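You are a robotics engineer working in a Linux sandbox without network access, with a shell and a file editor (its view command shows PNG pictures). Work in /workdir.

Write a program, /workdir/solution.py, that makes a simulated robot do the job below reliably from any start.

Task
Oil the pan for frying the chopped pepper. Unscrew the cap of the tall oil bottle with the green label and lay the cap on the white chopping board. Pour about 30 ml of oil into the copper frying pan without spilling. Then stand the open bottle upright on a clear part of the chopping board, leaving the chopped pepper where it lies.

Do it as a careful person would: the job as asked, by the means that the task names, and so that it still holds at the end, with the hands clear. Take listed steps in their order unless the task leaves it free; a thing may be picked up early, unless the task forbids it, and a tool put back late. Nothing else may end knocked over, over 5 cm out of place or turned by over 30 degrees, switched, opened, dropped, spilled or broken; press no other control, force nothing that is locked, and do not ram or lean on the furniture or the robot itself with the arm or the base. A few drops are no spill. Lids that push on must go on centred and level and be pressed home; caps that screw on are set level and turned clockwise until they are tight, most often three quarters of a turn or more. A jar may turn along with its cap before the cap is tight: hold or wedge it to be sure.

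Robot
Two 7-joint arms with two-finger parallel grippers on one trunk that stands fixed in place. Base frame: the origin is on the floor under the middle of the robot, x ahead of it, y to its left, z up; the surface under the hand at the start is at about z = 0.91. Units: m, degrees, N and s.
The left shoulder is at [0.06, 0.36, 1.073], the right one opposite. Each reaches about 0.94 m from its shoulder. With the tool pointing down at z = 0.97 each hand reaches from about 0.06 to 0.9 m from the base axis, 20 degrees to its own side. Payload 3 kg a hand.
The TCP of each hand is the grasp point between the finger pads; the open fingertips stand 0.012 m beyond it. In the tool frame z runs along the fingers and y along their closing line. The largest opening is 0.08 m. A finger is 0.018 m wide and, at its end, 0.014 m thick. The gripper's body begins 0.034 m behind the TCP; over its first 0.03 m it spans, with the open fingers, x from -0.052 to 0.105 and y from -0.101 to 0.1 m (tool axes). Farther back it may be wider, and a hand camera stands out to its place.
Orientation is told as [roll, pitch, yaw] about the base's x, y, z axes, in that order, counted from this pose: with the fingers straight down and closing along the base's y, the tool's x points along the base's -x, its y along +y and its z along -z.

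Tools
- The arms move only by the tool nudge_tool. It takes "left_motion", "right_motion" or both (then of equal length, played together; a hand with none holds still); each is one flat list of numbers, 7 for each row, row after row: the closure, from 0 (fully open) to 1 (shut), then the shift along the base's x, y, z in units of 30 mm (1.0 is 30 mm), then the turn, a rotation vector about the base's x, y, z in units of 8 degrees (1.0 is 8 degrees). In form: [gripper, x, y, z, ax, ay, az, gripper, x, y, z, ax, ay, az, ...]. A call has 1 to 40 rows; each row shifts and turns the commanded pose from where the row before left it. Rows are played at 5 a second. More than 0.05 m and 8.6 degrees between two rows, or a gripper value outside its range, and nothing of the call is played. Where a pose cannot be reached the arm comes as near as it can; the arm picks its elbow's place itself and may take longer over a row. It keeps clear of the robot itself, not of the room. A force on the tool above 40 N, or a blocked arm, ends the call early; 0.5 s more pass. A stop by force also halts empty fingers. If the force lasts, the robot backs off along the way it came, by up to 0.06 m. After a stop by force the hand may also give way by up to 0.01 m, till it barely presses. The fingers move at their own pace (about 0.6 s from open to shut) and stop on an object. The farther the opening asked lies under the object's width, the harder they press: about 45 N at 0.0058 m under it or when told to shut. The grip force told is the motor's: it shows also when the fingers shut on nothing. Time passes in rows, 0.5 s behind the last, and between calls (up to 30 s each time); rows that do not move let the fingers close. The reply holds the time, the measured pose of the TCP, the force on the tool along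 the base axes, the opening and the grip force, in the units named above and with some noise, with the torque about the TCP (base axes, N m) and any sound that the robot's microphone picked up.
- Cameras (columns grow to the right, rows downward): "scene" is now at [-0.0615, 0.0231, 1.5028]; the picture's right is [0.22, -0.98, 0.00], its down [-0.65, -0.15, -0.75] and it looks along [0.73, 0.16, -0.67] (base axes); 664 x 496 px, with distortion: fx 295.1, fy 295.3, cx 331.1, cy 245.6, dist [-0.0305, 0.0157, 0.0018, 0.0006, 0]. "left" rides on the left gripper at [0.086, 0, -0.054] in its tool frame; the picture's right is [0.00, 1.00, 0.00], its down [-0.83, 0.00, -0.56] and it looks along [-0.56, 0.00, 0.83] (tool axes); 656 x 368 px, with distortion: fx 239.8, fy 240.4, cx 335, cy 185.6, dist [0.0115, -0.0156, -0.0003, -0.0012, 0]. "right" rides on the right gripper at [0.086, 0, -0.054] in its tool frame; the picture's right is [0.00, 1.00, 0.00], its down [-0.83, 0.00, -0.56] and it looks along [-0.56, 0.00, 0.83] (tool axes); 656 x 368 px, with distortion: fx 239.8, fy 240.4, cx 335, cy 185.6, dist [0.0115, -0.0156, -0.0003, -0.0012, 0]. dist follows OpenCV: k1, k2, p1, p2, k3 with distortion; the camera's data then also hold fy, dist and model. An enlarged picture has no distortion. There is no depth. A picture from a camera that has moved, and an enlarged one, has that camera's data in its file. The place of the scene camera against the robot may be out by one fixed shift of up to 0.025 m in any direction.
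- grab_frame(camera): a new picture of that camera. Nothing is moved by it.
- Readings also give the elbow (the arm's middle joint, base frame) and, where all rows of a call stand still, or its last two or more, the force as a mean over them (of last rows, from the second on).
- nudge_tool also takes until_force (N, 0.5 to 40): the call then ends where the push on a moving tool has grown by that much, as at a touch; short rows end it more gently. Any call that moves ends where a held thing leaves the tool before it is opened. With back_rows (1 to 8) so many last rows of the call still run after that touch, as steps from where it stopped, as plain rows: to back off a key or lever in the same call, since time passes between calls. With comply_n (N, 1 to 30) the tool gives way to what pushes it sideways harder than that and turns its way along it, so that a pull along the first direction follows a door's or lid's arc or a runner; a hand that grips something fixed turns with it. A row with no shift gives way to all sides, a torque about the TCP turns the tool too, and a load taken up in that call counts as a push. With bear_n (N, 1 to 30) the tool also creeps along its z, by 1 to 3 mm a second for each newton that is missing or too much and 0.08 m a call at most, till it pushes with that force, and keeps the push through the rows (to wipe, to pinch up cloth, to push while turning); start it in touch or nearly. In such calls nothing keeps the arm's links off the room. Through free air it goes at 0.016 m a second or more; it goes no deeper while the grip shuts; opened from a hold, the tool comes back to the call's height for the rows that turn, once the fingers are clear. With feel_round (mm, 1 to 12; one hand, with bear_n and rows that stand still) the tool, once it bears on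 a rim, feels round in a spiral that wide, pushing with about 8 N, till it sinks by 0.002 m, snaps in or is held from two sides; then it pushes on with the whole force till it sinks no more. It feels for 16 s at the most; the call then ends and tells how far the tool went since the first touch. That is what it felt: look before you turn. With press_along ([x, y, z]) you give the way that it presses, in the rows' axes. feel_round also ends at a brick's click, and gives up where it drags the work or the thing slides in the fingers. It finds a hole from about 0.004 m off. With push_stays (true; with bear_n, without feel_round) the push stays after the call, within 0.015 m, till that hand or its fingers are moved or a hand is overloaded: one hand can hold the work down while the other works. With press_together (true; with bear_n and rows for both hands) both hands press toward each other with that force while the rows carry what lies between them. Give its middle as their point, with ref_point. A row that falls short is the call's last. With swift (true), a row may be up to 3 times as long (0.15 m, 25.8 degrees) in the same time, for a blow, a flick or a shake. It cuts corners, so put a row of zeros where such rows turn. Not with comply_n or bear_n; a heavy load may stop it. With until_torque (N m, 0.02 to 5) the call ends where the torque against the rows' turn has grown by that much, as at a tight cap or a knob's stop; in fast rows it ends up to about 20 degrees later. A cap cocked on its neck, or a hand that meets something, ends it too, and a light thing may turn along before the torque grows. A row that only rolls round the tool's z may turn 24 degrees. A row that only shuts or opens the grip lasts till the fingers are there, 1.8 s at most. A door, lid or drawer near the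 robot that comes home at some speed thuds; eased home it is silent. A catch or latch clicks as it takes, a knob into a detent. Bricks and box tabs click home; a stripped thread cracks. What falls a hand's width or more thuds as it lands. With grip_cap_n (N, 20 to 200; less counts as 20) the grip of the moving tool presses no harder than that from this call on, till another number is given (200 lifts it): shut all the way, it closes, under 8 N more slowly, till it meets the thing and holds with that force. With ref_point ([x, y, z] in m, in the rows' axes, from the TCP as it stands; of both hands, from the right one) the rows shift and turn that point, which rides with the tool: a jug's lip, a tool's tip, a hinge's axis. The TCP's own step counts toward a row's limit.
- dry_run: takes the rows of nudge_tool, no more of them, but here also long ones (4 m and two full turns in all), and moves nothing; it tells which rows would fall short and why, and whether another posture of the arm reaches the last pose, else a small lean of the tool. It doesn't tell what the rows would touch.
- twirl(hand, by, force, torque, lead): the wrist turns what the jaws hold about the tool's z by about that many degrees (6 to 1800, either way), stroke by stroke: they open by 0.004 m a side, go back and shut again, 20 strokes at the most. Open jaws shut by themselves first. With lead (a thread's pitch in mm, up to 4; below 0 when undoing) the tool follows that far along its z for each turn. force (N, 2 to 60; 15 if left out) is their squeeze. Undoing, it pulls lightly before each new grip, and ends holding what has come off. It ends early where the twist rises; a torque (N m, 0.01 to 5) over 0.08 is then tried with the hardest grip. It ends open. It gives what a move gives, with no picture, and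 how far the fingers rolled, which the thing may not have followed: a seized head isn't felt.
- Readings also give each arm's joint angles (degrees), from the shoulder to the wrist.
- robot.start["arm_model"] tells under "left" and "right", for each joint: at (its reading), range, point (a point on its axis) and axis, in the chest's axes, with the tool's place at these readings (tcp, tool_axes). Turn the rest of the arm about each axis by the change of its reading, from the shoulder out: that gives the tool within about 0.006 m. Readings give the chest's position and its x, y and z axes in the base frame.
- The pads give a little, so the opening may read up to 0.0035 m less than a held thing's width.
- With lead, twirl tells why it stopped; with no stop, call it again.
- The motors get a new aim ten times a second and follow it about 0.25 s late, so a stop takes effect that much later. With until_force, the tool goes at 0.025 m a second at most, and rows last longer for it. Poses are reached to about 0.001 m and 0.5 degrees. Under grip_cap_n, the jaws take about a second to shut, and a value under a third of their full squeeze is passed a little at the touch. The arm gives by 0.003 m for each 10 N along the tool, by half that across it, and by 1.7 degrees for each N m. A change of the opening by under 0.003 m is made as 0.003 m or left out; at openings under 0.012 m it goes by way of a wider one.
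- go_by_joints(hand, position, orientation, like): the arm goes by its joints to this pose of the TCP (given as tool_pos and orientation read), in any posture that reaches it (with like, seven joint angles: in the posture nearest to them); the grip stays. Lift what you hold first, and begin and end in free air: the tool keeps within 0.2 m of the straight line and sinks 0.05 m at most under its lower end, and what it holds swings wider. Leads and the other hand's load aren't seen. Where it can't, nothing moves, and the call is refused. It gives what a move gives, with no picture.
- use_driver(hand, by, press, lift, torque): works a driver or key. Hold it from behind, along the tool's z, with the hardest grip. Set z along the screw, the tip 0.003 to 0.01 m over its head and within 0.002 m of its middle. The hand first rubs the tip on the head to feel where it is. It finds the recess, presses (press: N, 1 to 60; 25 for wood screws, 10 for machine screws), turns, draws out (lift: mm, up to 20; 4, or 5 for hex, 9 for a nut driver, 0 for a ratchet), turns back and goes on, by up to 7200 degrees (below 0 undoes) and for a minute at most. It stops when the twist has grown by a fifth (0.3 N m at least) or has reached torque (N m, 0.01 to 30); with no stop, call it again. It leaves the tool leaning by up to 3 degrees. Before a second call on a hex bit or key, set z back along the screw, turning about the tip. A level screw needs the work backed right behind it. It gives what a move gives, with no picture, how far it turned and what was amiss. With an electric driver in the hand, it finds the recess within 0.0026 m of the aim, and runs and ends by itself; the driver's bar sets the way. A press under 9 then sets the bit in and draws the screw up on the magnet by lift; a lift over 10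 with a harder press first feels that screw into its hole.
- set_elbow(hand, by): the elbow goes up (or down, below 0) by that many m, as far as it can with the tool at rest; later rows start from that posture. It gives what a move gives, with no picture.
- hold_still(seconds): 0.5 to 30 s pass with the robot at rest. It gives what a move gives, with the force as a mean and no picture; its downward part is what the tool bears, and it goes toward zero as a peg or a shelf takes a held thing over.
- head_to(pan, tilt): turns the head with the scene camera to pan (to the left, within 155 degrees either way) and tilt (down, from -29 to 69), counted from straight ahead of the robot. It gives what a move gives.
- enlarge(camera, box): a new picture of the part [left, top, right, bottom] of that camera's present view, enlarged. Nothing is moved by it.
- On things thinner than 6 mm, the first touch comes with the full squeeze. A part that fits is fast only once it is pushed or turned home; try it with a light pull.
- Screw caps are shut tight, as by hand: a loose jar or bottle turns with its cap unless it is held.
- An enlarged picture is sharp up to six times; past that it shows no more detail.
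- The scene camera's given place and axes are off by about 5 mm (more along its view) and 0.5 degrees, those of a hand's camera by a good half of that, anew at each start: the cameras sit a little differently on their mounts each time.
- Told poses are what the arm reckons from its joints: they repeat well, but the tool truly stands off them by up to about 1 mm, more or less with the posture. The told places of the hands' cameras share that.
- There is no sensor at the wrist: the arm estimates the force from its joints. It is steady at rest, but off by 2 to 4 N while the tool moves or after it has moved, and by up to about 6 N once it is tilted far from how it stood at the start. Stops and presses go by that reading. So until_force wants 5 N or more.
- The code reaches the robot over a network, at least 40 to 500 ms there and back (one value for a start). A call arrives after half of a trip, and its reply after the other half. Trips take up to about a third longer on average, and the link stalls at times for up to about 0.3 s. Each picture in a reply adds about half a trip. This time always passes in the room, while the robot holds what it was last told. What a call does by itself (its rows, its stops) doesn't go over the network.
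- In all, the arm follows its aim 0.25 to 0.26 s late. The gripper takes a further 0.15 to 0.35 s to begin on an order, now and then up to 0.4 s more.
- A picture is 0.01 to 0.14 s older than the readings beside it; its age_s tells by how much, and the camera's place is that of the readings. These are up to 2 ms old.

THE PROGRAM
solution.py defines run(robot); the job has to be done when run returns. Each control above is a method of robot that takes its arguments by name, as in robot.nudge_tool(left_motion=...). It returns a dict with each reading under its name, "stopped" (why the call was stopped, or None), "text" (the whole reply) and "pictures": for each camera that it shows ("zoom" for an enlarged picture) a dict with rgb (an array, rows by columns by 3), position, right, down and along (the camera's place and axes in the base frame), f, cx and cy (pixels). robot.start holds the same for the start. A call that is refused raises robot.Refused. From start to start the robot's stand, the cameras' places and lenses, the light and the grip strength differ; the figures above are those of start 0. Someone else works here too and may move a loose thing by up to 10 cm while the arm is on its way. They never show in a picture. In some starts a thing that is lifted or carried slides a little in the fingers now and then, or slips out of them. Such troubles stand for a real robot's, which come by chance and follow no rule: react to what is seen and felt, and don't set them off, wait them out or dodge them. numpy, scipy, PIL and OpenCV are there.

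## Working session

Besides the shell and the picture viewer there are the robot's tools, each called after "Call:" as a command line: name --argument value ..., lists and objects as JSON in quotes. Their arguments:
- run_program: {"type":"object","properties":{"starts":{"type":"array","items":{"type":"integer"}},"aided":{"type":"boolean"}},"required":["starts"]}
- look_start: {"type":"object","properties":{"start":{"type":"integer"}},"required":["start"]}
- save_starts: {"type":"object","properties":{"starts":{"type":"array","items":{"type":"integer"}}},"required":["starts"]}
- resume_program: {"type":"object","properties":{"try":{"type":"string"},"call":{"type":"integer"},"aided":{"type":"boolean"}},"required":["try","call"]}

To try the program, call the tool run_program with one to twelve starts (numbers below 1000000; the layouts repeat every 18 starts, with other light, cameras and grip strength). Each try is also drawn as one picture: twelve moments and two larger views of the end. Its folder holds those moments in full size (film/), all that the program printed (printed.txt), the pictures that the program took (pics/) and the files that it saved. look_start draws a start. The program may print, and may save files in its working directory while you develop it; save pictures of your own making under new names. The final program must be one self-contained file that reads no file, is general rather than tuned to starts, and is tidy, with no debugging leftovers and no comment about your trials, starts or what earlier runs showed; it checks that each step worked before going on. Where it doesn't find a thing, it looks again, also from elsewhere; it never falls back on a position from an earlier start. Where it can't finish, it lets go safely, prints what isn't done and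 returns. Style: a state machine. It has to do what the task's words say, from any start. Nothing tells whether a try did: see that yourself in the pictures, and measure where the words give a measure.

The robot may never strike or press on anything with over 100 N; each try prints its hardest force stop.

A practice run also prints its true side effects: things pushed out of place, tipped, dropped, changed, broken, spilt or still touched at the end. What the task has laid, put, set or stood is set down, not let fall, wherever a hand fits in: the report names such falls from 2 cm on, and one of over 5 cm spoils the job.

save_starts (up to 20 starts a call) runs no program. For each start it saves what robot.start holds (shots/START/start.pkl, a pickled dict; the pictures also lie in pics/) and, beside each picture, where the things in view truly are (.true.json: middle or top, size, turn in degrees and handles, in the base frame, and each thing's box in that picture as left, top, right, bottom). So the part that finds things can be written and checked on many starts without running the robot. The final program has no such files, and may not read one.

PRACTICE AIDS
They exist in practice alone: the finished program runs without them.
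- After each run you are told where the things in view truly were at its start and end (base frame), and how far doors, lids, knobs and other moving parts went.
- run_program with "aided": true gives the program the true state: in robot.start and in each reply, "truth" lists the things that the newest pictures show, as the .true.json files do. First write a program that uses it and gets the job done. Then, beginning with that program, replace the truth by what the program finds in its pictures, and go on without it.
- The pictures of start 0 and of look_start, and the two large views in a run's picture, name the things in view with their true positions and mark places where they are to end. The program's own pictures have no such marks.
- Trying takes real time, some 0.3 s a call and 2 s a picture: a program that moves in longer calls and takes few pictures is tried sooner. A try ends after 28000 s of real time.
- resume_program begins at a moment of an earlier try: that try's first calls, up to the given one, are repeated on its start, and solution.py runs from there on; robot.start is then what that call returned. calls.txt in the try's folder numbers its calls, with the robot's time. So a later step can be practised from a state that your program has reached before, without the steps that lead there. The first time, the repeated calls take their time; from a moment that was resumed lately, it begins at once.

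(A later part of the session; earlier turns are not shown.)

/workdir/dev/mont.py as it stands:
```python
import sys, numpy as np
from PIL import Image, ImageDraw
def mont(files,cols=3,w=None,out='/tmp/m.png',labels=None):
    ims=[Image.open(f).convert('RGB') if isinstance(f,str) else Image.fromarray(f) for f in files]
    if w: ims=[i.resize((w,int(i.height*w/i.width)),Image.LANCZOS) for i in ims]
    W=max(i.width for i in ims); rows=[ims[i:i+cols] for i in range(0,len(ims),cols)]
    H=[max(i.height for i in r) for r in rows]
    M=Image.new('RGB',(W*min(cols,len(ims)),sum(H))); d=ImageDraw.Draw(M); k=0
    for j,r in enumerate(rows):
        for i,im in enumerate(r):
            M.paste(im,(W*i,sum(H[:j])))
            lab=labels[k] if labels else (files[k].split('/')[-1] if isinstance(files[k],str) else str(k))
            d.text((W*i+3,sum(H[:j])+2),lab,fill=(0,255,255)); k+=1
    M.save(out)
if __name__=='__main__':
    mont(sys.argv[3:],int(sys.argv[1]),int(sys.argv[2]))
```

View /tmp/m.png

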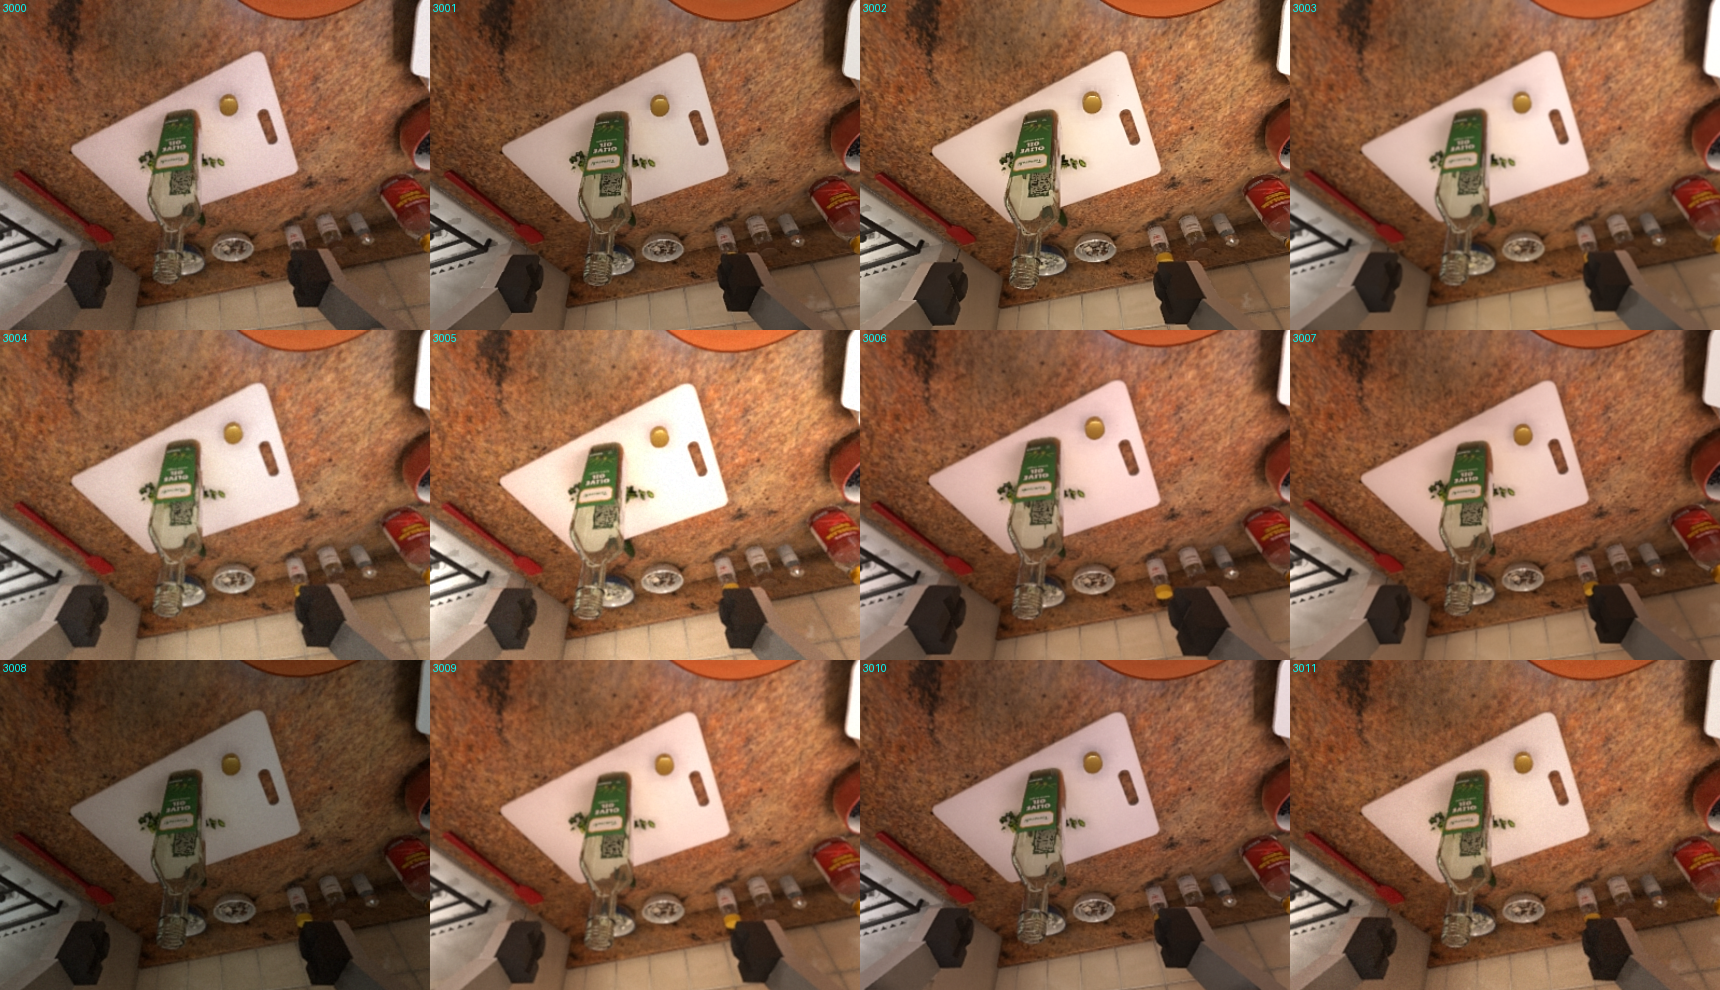

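View /tmp/m2.png

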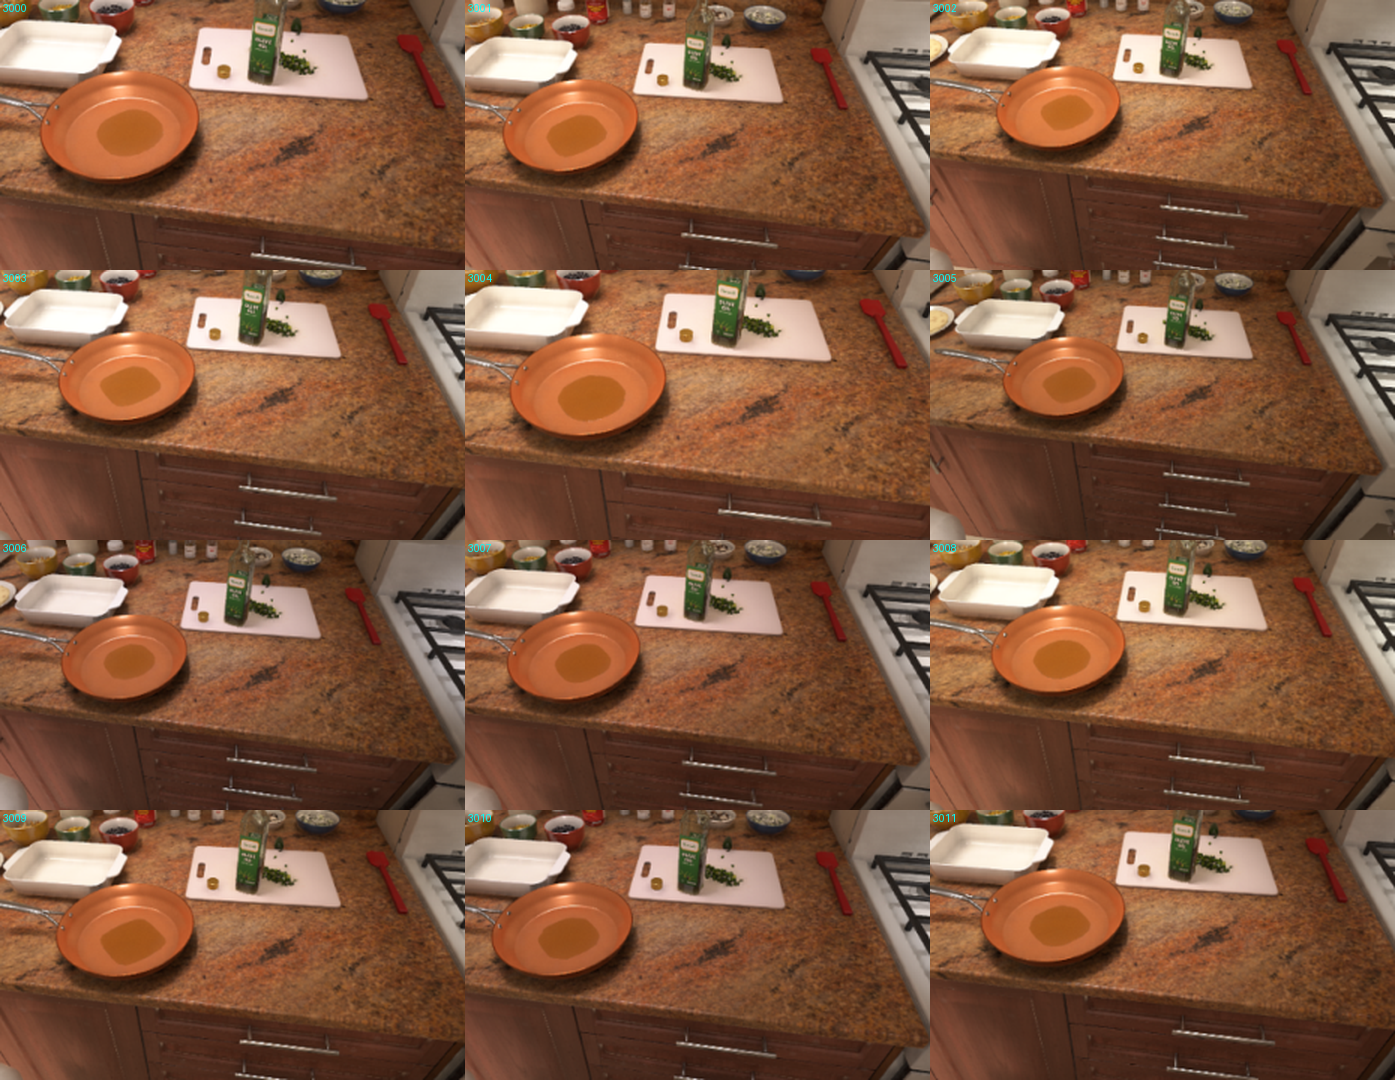

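Call:
run_program --starts '[4100,4101,4102,4103,4104,4105,4106,4107,4108,4109,4110,4111]'

```text
start 4100: the program ran to its end; ended at 280 s after 238 calls; force stops 0; side effects: none; picture: runs/052_start4100/film.png
truly, at the start (base frame, m): olive oil bottle middle [0.575, -0.15, 1.054], turned -90.0 degrees; frying pan middle [0.555, 0.347, 0.953], turned -90.0 degrees; chopping board top [0.86, -0.07, 0.919], turned -88.0 degrees; lid middle [0.575, -0.15, 1.191], turned -90.0 degrees
truly, at the end (base frame, m): olive oil bottle middle [0.785, -0.018, 1.063], turned -106.0 degrees; frying pan middle [0.555, 0.347, 0.953], turned -90.0 degrees; chopping board top [0.86, -0.07, 0.919], turned -88.0 degrees
truly, parts that move: top drawer unit drawer slides from 0 (shut) to 475 (open) mm: 0 at the start, 0 to 0 on the way, 0 at the end
Done: about 31 ml are in the pan; cap and bottle are on the board.

start 4101: the program ran to its end; ended at 355 s after 242 calls; force stops 0; side effects: none; picture: runs/052_start4101/film.png
truly, at the start (base frame, m): olive oil bottle middle [0.575, -0.15, 1.054], turned -90.0 degrees; frying pan middle [0.555, 0.347, 0.953], turned -90.0 degrees; chopping board top [0.86, -0.07, 0.919], turned -88.0 degrees; lid middle [0.575, -0.15, 1.191], turned -90.0 degrees
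truly, at the end (base frame, m): olive oil bottle middle [0.782, -0.023, 1.063], turned -105.0 degrees; frying pan middle [0.555, 0.347, 0.953], turned -90.0 degrees; chopping board top [0.86, -0.07, 0.919], turned -88.0 degrees
truly, parts that move: top drawer unit drawer slides from 0 (shut) to 475 (open) mm: 0 at the start, 0 to 0 on the way, 0 at the end
Done: about 33 ml are in the pan; cap and bottle are on the board.

start 4102: the program ran to its end; ended at 363 s after 290 calls; force stops 0; side effects: none; picture: runs/052_start4102/film.png
truly, at the start (base frame, m): olive oil bottle middle [0.575, -0.15, 1.054], turned -90.0 degrees; frying pan middle [0.555, 0.347, 0.953], turned -90.0 degrees; chopping board top [0.86, -0.07, 0.919], turned -88.0 degrees; lid middle [0.575, -0.15, 1.191], turned -90.0 degrees
truly, at the end (base frame, m): olive oil bottle middle [0.781, -0.027, 1.063], turned -105.0 degrees; frying pan middle [0.555, 0.347, 0.953], turned -90.0 degrees; chopping board top [0.86, -0.07, 0.919], turned -88.0 degrees
truly, parts that move: top drawer unit drawer slides from 0 (shut) to 475 (open) mm: 0 at the start, 0 to 0 on the way, 0 at the end; second drawer unit drawer slides from 0 (shut) to 475 (open) mm: 0 at the start, 0 to 0 on the way, 0 at the end
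UNSCREW_CAP: the bottle is not seen well seated in the fingers.
UNSCREW_CAP: the bottle is not seen well seated in the fingers.
Done: about 31 ml are in the pan; cap and bottle are on the board.

start 4103: the program ran to its end; ended at 337 s after 350 calls; force stops 0; side effects: none; picture: runs/052_start4103/film.png
truly, at the start (base frame, m): olive oil bottle middle [0.575, -0.15, 1.054], turned -90.0 degrees; frying pan middle [0.555, 0.347, 0.953], turned -90.0 degrees; chopping board top [0.86, -0.07, 0.919], turned -88.0 degrees; lid middle [0.575, -0.15, 1.191], turned -90.0 degrees
truly, at the end (base frame, m): olive oil bottle middle [0.785, -0.012, 1.063], turned -106.0 degrees; frying pan middle [0.555, 0.347, 0.953], turned -90.0 degrees; chopping board top [0.86, -0.07, 0.919], turned -88.0 degrees
truly, parts that move: top drawer unit drawer slides from 0 (shut) to 475 (open) mm: 0 at the start, 0 to 0 on the way, 0 at the end; second drawer unit drawer slides from 0 (shut) to 475 (open) mm: 0 at the start, 0 to 0 on the way, 0 at the end
UNSCREW_CAP: the bottle is not seen well seated in the fingers.
STAND_BOTTLE: the bottle is not seen well seated in the fingers.
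Done: about 31 ml are in the pan; cap and bottle are on the board.

start 4104: the program ran to its end; ended at 308 s after 234 calls; force stops 0; side effects: none; picture: runs/052_start4104/film.png
truly, at the start (base frame, m): olive oil bottle middle [0.525, -0.15, 1.054], turned -90.0 degrees; frying pan middle [0.505, 0.347, 0.953], turned -90.0 degrees; chopping board top [0.81, -0.07, 0.919], turned -88.0 degrees; lid middle [0.525, -0.15, 1.191], turned -90.0 degrees
truly, at the end (base frame, m): olive oil bottle middle [0.731, -0.013, 1.063], turned -105.0 degrees; frying pan middle [0.505, 0.347, 0.953], turned -90.0 degrees; chopping board top [0.81, -0.07, 0.919], turned -88.0 degrees
truly, parts that move: top drawer unit drawer slides from 0 (shut) to 475 (open) mm: 0 at the start, 0 to 0 on the way, 0 at the end; second drawer unit drawer slides from 0 (shut) to 475 (open) mm: 0 at the start, 0 to 0 on the way, 0 at the end
Done: about 30 ml are in the pan; cap and bottle are on the board.

start 4105: the program ran to its end; ended at 385 s after 295 calls; force stops 0; side effects: none; picture: runs/052_start4105/film.png
truly, at the start (base frame, m): olive oil bottle middle [0.525, -0.1, 1.054], turned -90.0 degrees; frying pan middle [0.505, 0.397, 0.953], turned -90.0 degrees; chopping board top [0.81, -0.02, 0.919], turned -88.0 degrees; lid middle [0.525, -0.1, 1.191], turned -90.0 degrees
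truly, at the end (base frame, m): olive oil bottle middle [0.732, 0.029, 1.063], turned -107.0 degrees; frying pan middle [0.505, 0.397, 0.953], turned -90.0 degrees; chopping board top [0.81, -0.02, 0.919], turned -88.0 degrees; front left burner cap middle [0.5, -0.598, 0.935], turned -90.0 degrees
truly, parts that move: top drawer unit drawer slides from 0 (shut) to 475 (open) mm: 0 at the start, 0 to 0 on the way, 0 at the end
POUR: the bottle is not seen well seated in the fingers.
STAND_BOTTLE: the bottle is not seen well seated in the fingers.
Done: about 30 ml are in the pan; cap and bottle are on the board.

start 4106: the program ran to its end; ended at 290 s after 159 calls; force stops 0; side effects: none; picture: runs/052_start4106/film.png
truly, at the start (base frame, m): olive oil bottle middle [0.575, -0.15, 1.054], turned -90.0 degrees; frying pan middle [0.555, 0.347, 0.953], turned -90.0 degrees; chopping board top [0.86, -0.07, 0.919], turned -88.0 degrees; lid middle [0.575, -0.15, 1.191], turned -90.0 degrees
truly, at the end (base frame, m): olive oil bottle middle [0.523, -0.095, 1.054], turned -89.0 degrees; frying pan middle [0.555, 0.347, 0.953], turned -90.0 degrees; chopping board top [0.86, -0.07, 0.919], turned -88.0 degrees
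truly, parts that move: top drawer unit drawer slides from 0 (shut) to 475 (open) mm: 0 at the start, 0 to 0 on the way, 0 at the end; second drawer unit drawer slides from 0 (shut) to 475 (open) mm: 0 at the start, 0 to 0 on the way, 0 at the end
LAY_CAP: the left hand was stopped: stopped in row 14 (left hand): the held thing left the tool; the commanded pose is now the measured one.
FIND_CAP: the cap is not in sight.
FIND_CAP: the cap is not in sight.
FIND_CAP: the cap is not in sight.
FIND_CAP: the cap is not in sight.
FIND_CAP: the cap is not in sight.
FIND_CAP: the cap is not in sight.
FIND_CAP: the cap is not in sight.
Not done: laying the cap on the board; pouring 30 ml (about 0 ml are in the pan); standing the bottle on the board.

start 4107: the program ran to its end; ended at 299 s after 238 calls; force stops 0; side effects: none; picture: runs/052_start4107/film.png
truly, at the start (base frame, m): olive oil bottle middle [0.525, -0.15, 1.054], turned -90.0 degrees; frying pan middle [0.505, 0.347, 0.953], turned -90.0 degrees; chopping board top [0.81, -0.07, 0.919], turned -88.0 degrees; lid middle [0.525, -0.15, 1.191], turned -90.0 degrees
truly, at the end (base frame, m): olive oil bottle middle [0.73, -0.013, 1.063], turned -105.0 degrees; frying pan middle [0.505, 0.347, 0.953], turned -90.0 degrees; chopping board top [0.81, -0.07, 0.919], turned -88.0 degrees
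truly, parts that move: top drawer unit drawer slides from 0 (shut) to 475 (open) mm: 0 at the start, 0 to 0 on the way, 0 at the end
Done: about 31 ml are in the pan; cap and bottle are on the board.

start 4108: the program ran to its end; ended at 374 s after 332 calls; force stops 0; side effects: none; picture: runs/052_start4108/film.png
truly, at the start (base frame, m): olive oil bottle middle [0.525, -0.1, 1.054], turned -90.0 degrees; frying pan middle [0.505, 0.397, 0.953], turned -90.0 degrees; chopping board top [0.81, -0.02, 0.919], turned -88.0 degrees; lid middle [0.525, -0.1, 1.191], turned -90.0 degrees
truly, at the end (base frame, m): olive oil bottle middle [0.735, 0.035, 1.063], turned -105.0 degrees; frying pan middle [0.505, 0.397, 0.953], turned -90.0 degrees; chopping board top [0.81, -0.02, 0.919], turned -88.0 degrees; front left burner cap middle [0.5, -0.598, 0.935], turned -90.0 degrees
truly, parts that move: top drawer unit drawer slides from 0 (shut) to 475 (open) mm: 0 at the start, 0 to 0 on the way, 0 at the end
POUR: the bottle is not seen well seated in the fingers.
STAND_BOTTLE: the bottle is not seen well seated in the fingers.
Done: about 28 ml are in the pan; cap and bottle are on the board.

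start 4109: the program ran to its end; ended at 390 s after 311 calls; force stops 0; side effects: none; picture: runs/052_start4109/film.png
truly, at the start (base frame, m): olive oil bottle middle [0.575, -0.15, 1.054], turned -90.0 degrees; frying pan middle [0.555, 0.347, 0.953], turned -90.0 degrees; chopping board top [0.86, -0.07, 0.919], turned -88.0 degrees; lid middle [0.575, -0.15, 1.191], turned -90.0 degrees
truly, at the end (base frame, m): olive oil bottle middle [0.778, -0.019, 1.063], turned -105.0 degrees; frying pan middle [0.555, 0.347, 0.953], turned -90.0 degrees; chopping board top [0.86, -0.07, 0.919], turned -88.0 degrees
truly, parts that move: top drawer unit drawer slides from 0 (shut) to 475 (open) mm: 0 at the start, 0 to 0 on the way, 0 at the end; second drawer unit drawer slides from 0 (shut) to 475 (open) mm: 0 at the start, 0 to 0 on the way, 0 at the end
STAND_BOTTLE: the bottle is not seen well seated in the fingers.
STAND_BOTTLE: the bottle is not seen well seated in the fingers.
STAND_BOTTLE: the bottle is not seen well seated in the fingers.
Done: about 29 ml are in the pan; cap and bottle are on the board.

start 4110: the program ran to its end; ended at 274 s after 260 calls; force stops 0; side effects: none; picture: runs/052_start4110/film.png
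truly, at the start (base frame, m): olive oil bottle middle [0.525, -0.15, 1.054], turned -90.0 degrees; frying pan middle [0.505, 0.347, 0.953], turned -90.0 degrees; chopping board top [0.81, -0.07, 0.919], turned -88.0 degrees; lid middle [0.525, -0.15, 1.191], turned -90.0 degrees
truly, at the end (base frame, m): olive oil bottle middle [0.731, -0.018, 1.063], turned -106.0 degrees; frying pan middle [0.505, 0.347, 0.953], turned -90.0 degrees; chopping board top [0.81, -0.07, 0.919], turned -88.0 degrees
truly, parts that move: top drawer unit drawer slides from 0 (shut) to 475 (open) mm: 0 at the start, 0 to 0 on the way, 0 at the end
Done: about 30 ml are in the pan; cap and bottle are on the board.

start 4111: the program ran to its end; ended at 284 s after 223 calls; force stops 0; side effects: none; picture: runs/052_start4111/film.png
truly, at the start (base frame, m): olive oil bottle middle [0.525, -0.1, 1.054], turned -90.0 degrees; frying pan middle [0.505, 0.397, 0.953], turned -90.0 degrees; chopping board top [0.81, -0.02, 0.919], turned -88.0 degrees; lid middle [0.525, -0.1, 1.191], turned -90.0 degrees
truly, at the end (base frame, m): olive oil bottle middle [0.733, 0.035, 1.063], turned -106.0 degrees; frying pan middle [0.505, 0.397, 0.953], turned -90.0 degrees; chopping board top [0.81, -0.02, 0.919], turned -88.0 degrees; front left burner cap middle [0.5, -0.598, 0.935], turned -90.0 degrees
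truly, parts that move: top drawer unit drawer slides from 0 (shut) to 475 (open) mm: 0 at the start, 0 to 0 on the way, 0 at the end
Done: about 32 ml are in the pan; cap and bottle are on the board.
```

```bash
cd /workdir; d=runs/052_start4106; sed -n 44,75p $d/calls.txt | tr '\n' ';'; ls $d/pics | grep png | sed -n 20,60p | tr '\n' ' '; ls $d/film
```

```text
44 67.4 s nudge_tool;45 102.2 s twirl;46 103.7 s nudge_tool;47 106.0 s nudge_tool;48 107.4 s nudge_tool;49 107.8 s grab_frame;50 111.6 s nudge_tool;51 113.4 s hold_still;52 113.8 s enlarge;53 116.2 s nudge_tool;54 116.5 s grab_frame;55 118.0 s nudge_tool;56 118.3 s grab_frame;57 119.0 s enlarge;58 122.0 s nudge_tool;59 122.3 s grab_frame;60 125.2 s nudge_tool;61 125.5 s grab_frame;62 129.4 s nudge_tool;63 129.7 s grab_frame;64 133.1 s nudge_tool;65 133.4 s grab_frame;66 135.5 s hold_still;67 135.8 s enlarge;68 137.4 s nudge_tool;69 140.7 s nudge_tool;70 141.0 s grab_frame;71 141.6 s enlarge;72 144.7 s nudge_tool;73 145.0 s grab_frame;74 147.9 s nudge_tool;75 148.2 s grab_frame;034_zoom.png 036_zoom.png 039_zoom.png 041_zoom.png 044_zoom.png 048_left.png 051_left.png 060_scene.png 064_zoom.png 066_scene.png 068_left.png 069_zoom.png 071_left.png 074_left.png 076_left.png 079_left.png 081_zoom.png 085_left.png 086_zoom.png 088_left.png 090_left.png 093_left.png 095_left.png 098_zoom.png 101_left.png 102_zoom.png 105_left.png 107_left.png 109_left.png 112_left.png 114_zoom.png 117_left.png 118_zoom.png 121_left.png 123_left.png 125_left.png 128_left.png 130_zoom.png 133_left.png 134_zoom.png 137_left.png 00_0s.png
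01_16s.png
02_33s.png
03_42s.png
04_62s.png
05_108s.png
06_125s.png
07_148s.png
08_178s.png
09_216s.png
10_257s.png
11_290s.png
```

View /workdir/runs/052_start4106/film.png

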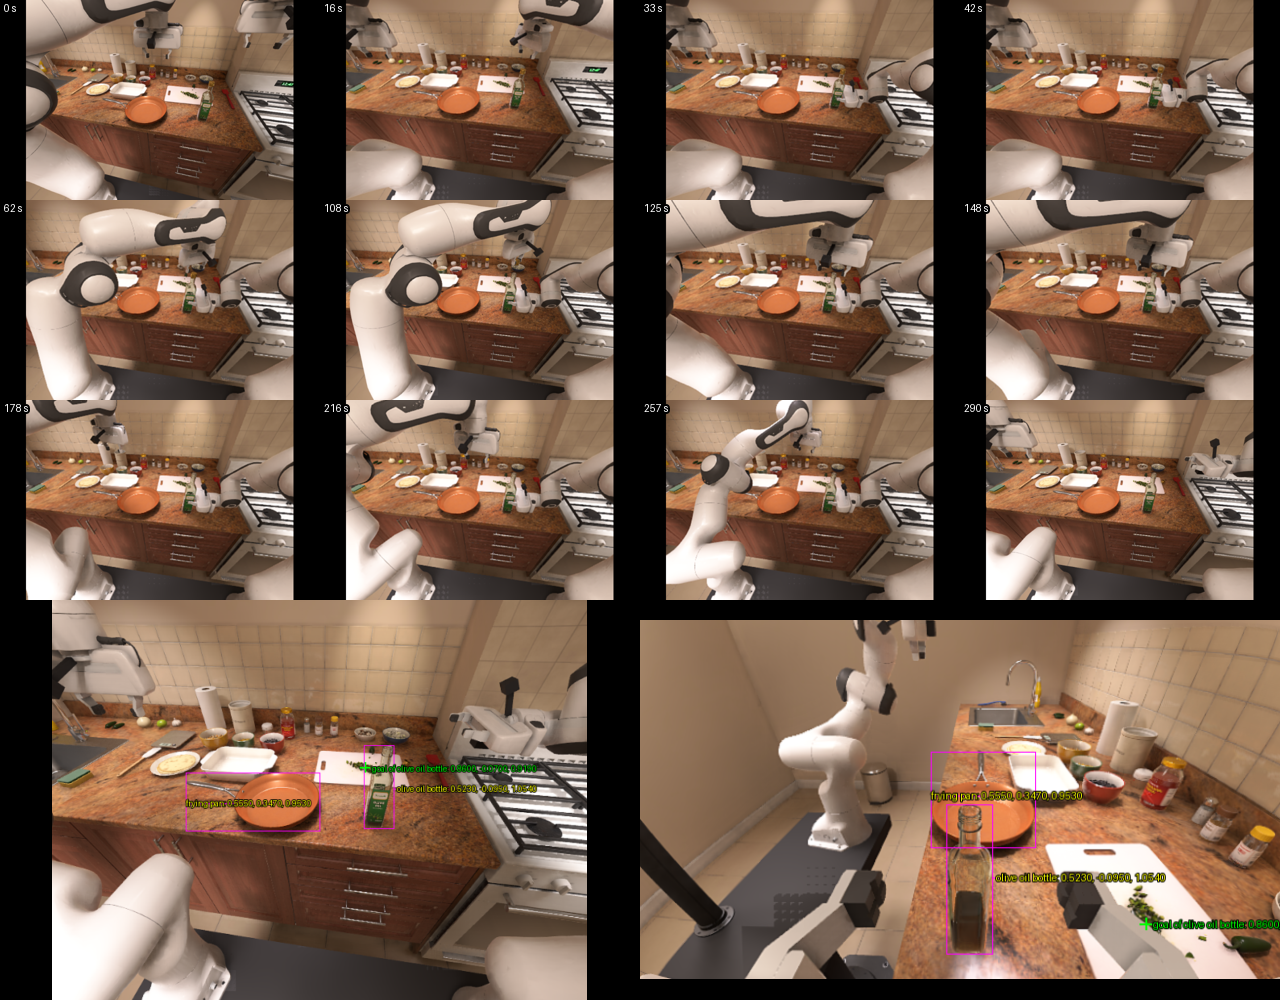

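```bash
cd /workdir; d=runs/052_start4106/pics; ls $d | grep png | sed -n 24,36p | tr '\n' ' '; python3 dev/mont.py 2 656 $d/060_scene.png $d/066_scene.png $d/068_left.png $d/071_left.png $d/074_left.png $d/079_left.png; ls $d | grep -n "05[0-9]_\|06[0-9]_"
```

```text
044_zoom.png 048_left.png 051_left.png 060_scene.png 064_zoom.png 066_scene.png 068_left.png 069_zoom.png 071_left.png 074_left.png 076_left.png 079_left.png 081_zoom.png 51:051_left.json
52:051_left.png
53:060_scene.json
54:060_scene.png
55:064_zoom.json
56:064_zoom.png
57:066_scene.json
58:066_scene.png
59:068_left.json
60:068_left.png
61:069_zoom.json
62:069_zoom.png
```

View /tmp/m.png

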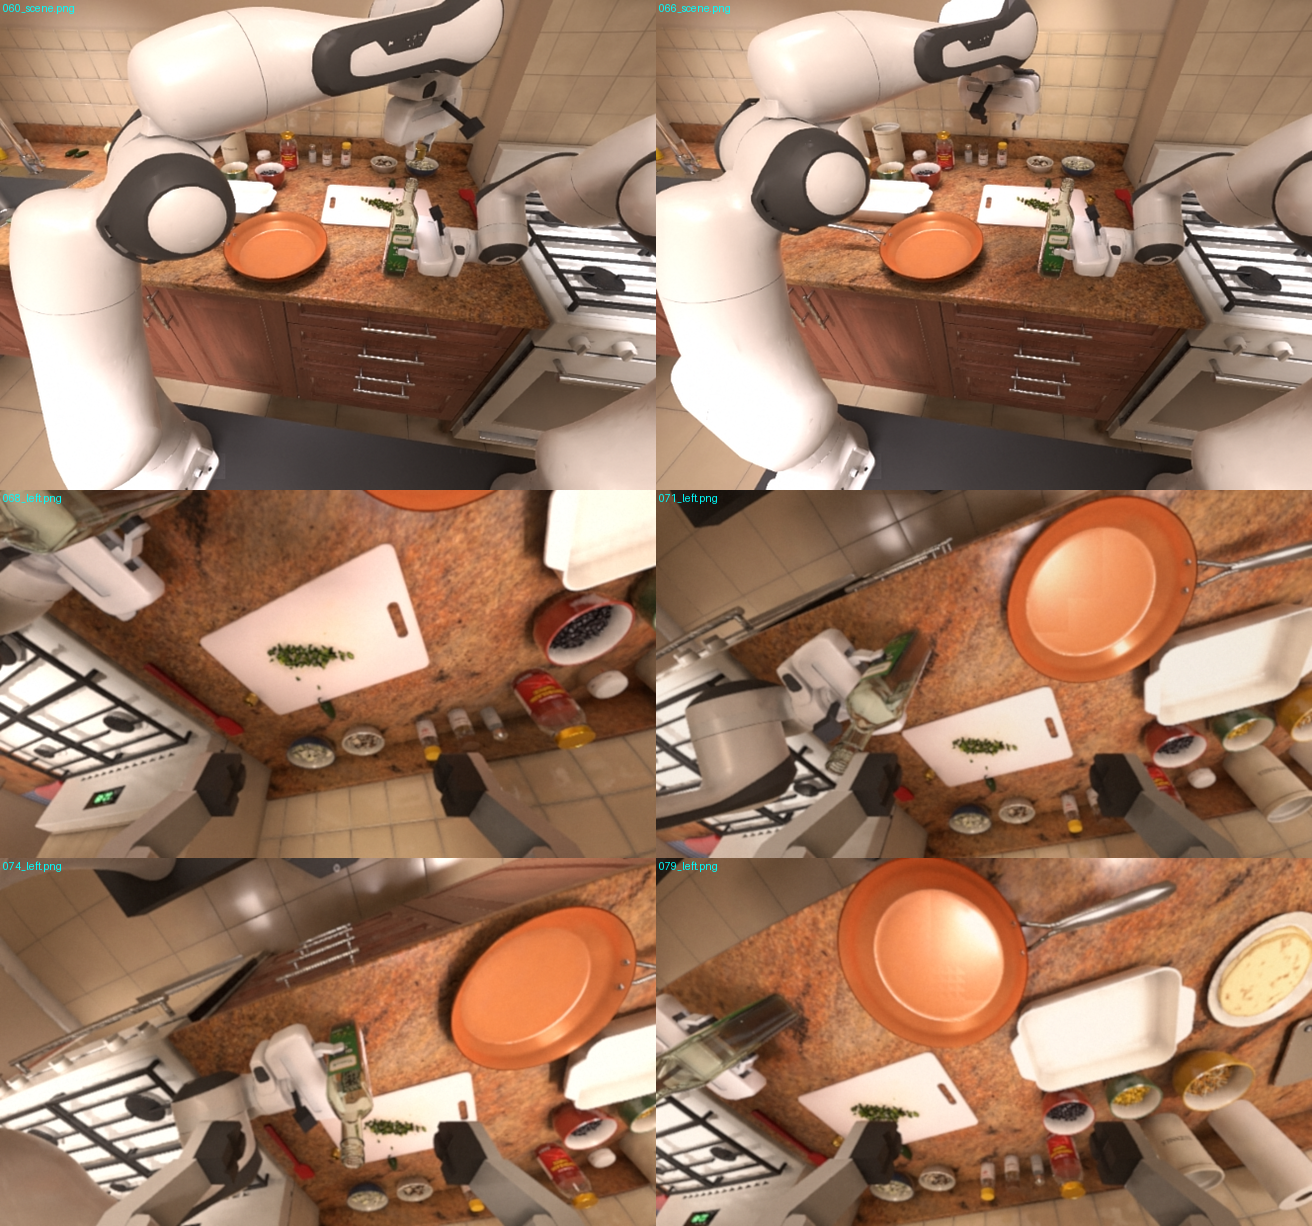

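```bash
cd /workdir; grep -l "DROP at" runs/*/printed.txt | while read f; do echo "$(dirname $f | cut -d/ -f2): $(grep 'DROP at' $f) | $(grep -c FIND_CAP $f) $(tail -2 $f | head -1 | cut -c1-40) $(tail -1 $f | cut -c1-20)"; done; grep -l "held thing left\|cap is not in the left" runs/*/printed.txt | xargs grep -H "held thing left" | cut -c1-110; cat runs/052_start4106/pics/068_left.json; cat dev/lib0.py | head -30
```

```text
041_start0: DROP at [0.704 0.08  1.018] | 0  reached POUR
041_start1: DROP at [0.71  0.128 1.017] | 0  reached POUR
041_start10: DROP at [ 0.523 -0.102  1.241] | 0  reached POUR
041_start3: DROP at [0.633 0.077 1.271] | 7 Not done: laying the cap on the board; p 
041_start4: DROP at [0.683 0.137 1.135] | 0  reached POUR
041_start5: DROP at [0.673 0.072 1.271] | 0  reached POUR
041_start7: DROP at [ 0.522 -0.101  1.239] | 0  reached POUR
041_start8: DROP at [0.734 0.089 1.137] | 0  reached POUR
042_start18: DROP at [0.635 0.075 1.27 ] | 0  reached POUR
042_start2: DROP at [0.679 0.08  1.27 ] | 7                          ~~~~~~~~^^^^^^^ _pickle.PicklingErro
042_start3: DROP at [0.636 0.075 1.271] | 7                          ~~~~~~~~^^^^^^^ _pickle.PicklingErro
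042_start9: DROP at [0.626 0.079 1.27 ] | 7 Not done: laying the cap on the board; p 
044_start11: DROP at [0.737 0.087 1.135] | 0  reached POUR
044_start12: DROP at [0.688 0.093 1.135] | 0  reached POUR
044_start13: DROP at [0.687 0.136 1.136] | 0  reached POUR
044_start14: DROP at [0.737 0.092 1.136] | 0  reached POUR
044_start15: DROP at [0.736 0.087 1.135] | 0  reached POUR
044_start16: DROP at [0.734 0.093 1.135] | 0  reached POUR
044_start17: DROP at [0.738 0.091 1.136] | 0  reached POUR
044_start19: DROP at [0.689 0.137 1.135] | 0  reached POUR
044_start20: DROP at [0.736 0.086 1.136] | 0  reached POUR
044_start21: DROP at [0.693 0.094 1.136] | 0  reached POUR
044_start22: DROP at [0.683 0.142 1.135] | 0  reached POUR
044_start23: DROP at [0.742 0.092 1.135] | 0  reached POUR
runs/040_start39/printed.txt:at call 96 LAY_CAP: the left hand was stopped: stopped in row 7 (left hand): the 
runs/041_start5/printed.txt:at call 96 LAY_CAP: the left hand was stopped: stopped in row 5 (left hand): the h
runs/043_start7/printed.txt:at call 72 LAY_CAP: the left hand was stopped: stopped in row 3 (left hand): the h
runs/044_start16/printed.txt:at call 77 LAY_CAP: the left hand was stopped: stopped in row 8 (left hand): the 
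runs/048_start2001/printed.txt:LAY_CAP: the left hand was stopped: stopped in row 14 (left hand): the held thi
runs/048_start2001/printed.txt:LAY_CAP: the left hand was stopped: stopped in row 8 (left hand): the held thin
runs/051_start3002/printed.txt:LAY_CAP: the left hand was stopped: stopped in row 5 (left hand): the held thin
runs/052_start4106/printed.txt:LAY_CAP: the left hand was stopped: stopped in row 14 (left hand): the held thi
{"position": [0.5936, 0.1191, 1.3083], "right": [0.4204, 0.9073, -0.0059], "down": [0.6523, -0.2977, 0.697], "along": [0.6306, -0.2969, -0.7171], "f": 239.8, "cx": 335.0, "cy": 185.6, "fy": 240.4, "dist": [0.0115, -0.0156, -0.0003, -0.0012, 0], "model": "radial", "age_s": 0.028}import numpy as np, cv2, pickle
from scipy.spatial.transform import Rotation as Ro
np.set_printoptions(precision=4,suppress=True,linewidth=200)
R0=np.diag([-1.,1,-1])
def rot(v): return Ro.from_rotvec(np.asarray(v,float),degrees=True).as_matrix()
def frame(z,x):
    z=np.array(z,float); z/=np.linalg.norm(z); x=np.array(x,float); x-=z*(x@z); x/=np.linalg.norm(x)
    return np.c_[x,np.cross(z,x),z]
def hd(a): return np.array([np.cos(np.radians(a)),np.sin(np.radians(a)),0])
UP=np.array([0,0,1.])
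class Rig:
    def __init__(s,robot):
        s.robot=robot; s.st=dict(robot.start); s.grip={h:(0. if s.st[h+'_finger_force']<5 else 1.) for h in('left','right')}; s.n=0
    def call(s,name,**k):
        r=getattr(s.robot,name)(**k); s.st.update(r); s.n+=1
        if r.get('stopped'): print('STOPPED',name,r['stopped'])
        return r
    def pose(s,h):
        return np.array(s.st[h+'_tool_pos']),Ro.from_euler('xyz',s.st[h+'_orientation'],degrees=True).as_matrix()@R0
    def show(s,h,tag=''):
        t=s.st; print(s.n,tag,'t',t['time_s'],h,t[h+'_tool_pos'],t[h+'_orientation'],'F',t[h+'_contact_force'],'mF',t.get(h+'_mean force'),'M',t[h+'_moment'],'w',t[h+'_gripper_width'],t[h+'_finger_force'],'q',t[h+'_joint angles'])
    def move(s,h,p=None,R=None,step=.035,turn=7.,ref=None,settle=0,**k):
        p0,Ra=s.pose(h)
        if ref is not None: p0=p0+ref; k['ref_point']=list(map(float,ref))
        d=np.zeros(3) if p is None else np.asarray(p)-p0
        w=np.zeros(3) if R is None else Ro.from_matrix(R@Ra.T).as_rotvec(degrees=True)
        n=int(np.ceil(max(np.linalg.norm(d)/step,np.linalg.norm(w)/turn,1)))
        wt=np.ones(n)
        if n>2: wt=np.r_[.33,.67,np.ones(n-1),.67,.33]
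        wt/=wt.sum()
```

```bash
cd /workdir; for r in 041_start3 042_start2 042_start3 042_start9; do echo $r; grep -v "^ \|Trace" runs/$r/printed.txt | sed -n 1,4p | cut -c1-120; ls runs/$r/pics | grep _left.png | sed -n 3,9p | tr '\n' ' '; echo; done
```

```text
041_start3
drop at check 2
DROP at [0.633 0.077 1.271]
SOUND 49 lay_cap heard: thud
at call 50 LAY_CAP: the cap is not in the left hand.
047_left.png 057_left.png 066_left.png 070_left.png 072_left.png 075_left.png 077_left.png 
042_start2
drop at check 2
DROP at [0.679 0.08  1.27 ]
SOUND 51 lay_cap heard: thud
at call 52 LAY_CAP: the cap is not in the left hand.
048_left.png 059_left.png 068_left.png 072_left.png 074_left.png 078_left.png 086_left.png 
042_start3
drop at check 2
DROP at [0.636 0.075 1.271]
SOUND 49 lay_cap heard: thud
at call 50 LAY_CAP: the cap is not in the left hand.
047_left.png 057_left.png 066_left.png 071_left.png 082_left.png 085_left.png 089_left.png 
042_start9
drop at check 2
DROP at [0.626 0.079 1.27 ]
SOUND 51 lay_cap heard: thud, thud
at call 52 LAY_CAP: the cap is not in the left hand.
047_left.png 058_left.png 067_left.png 079_left.png 091_left.png 103_left.png 114_left.png 
```

```bash
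cd /workdir; python3 dev/mont.py 2 656 runs/041_start3/pics/066_left.png runs/042_start2/pics/068_left.png runs/042_start3/pics/066_left.png runs/042_start9/pics/067_left.png runs/041_start3/pics/070_left.png runs/042_start2/pics/072_left.png
```

```text
(no output)
```

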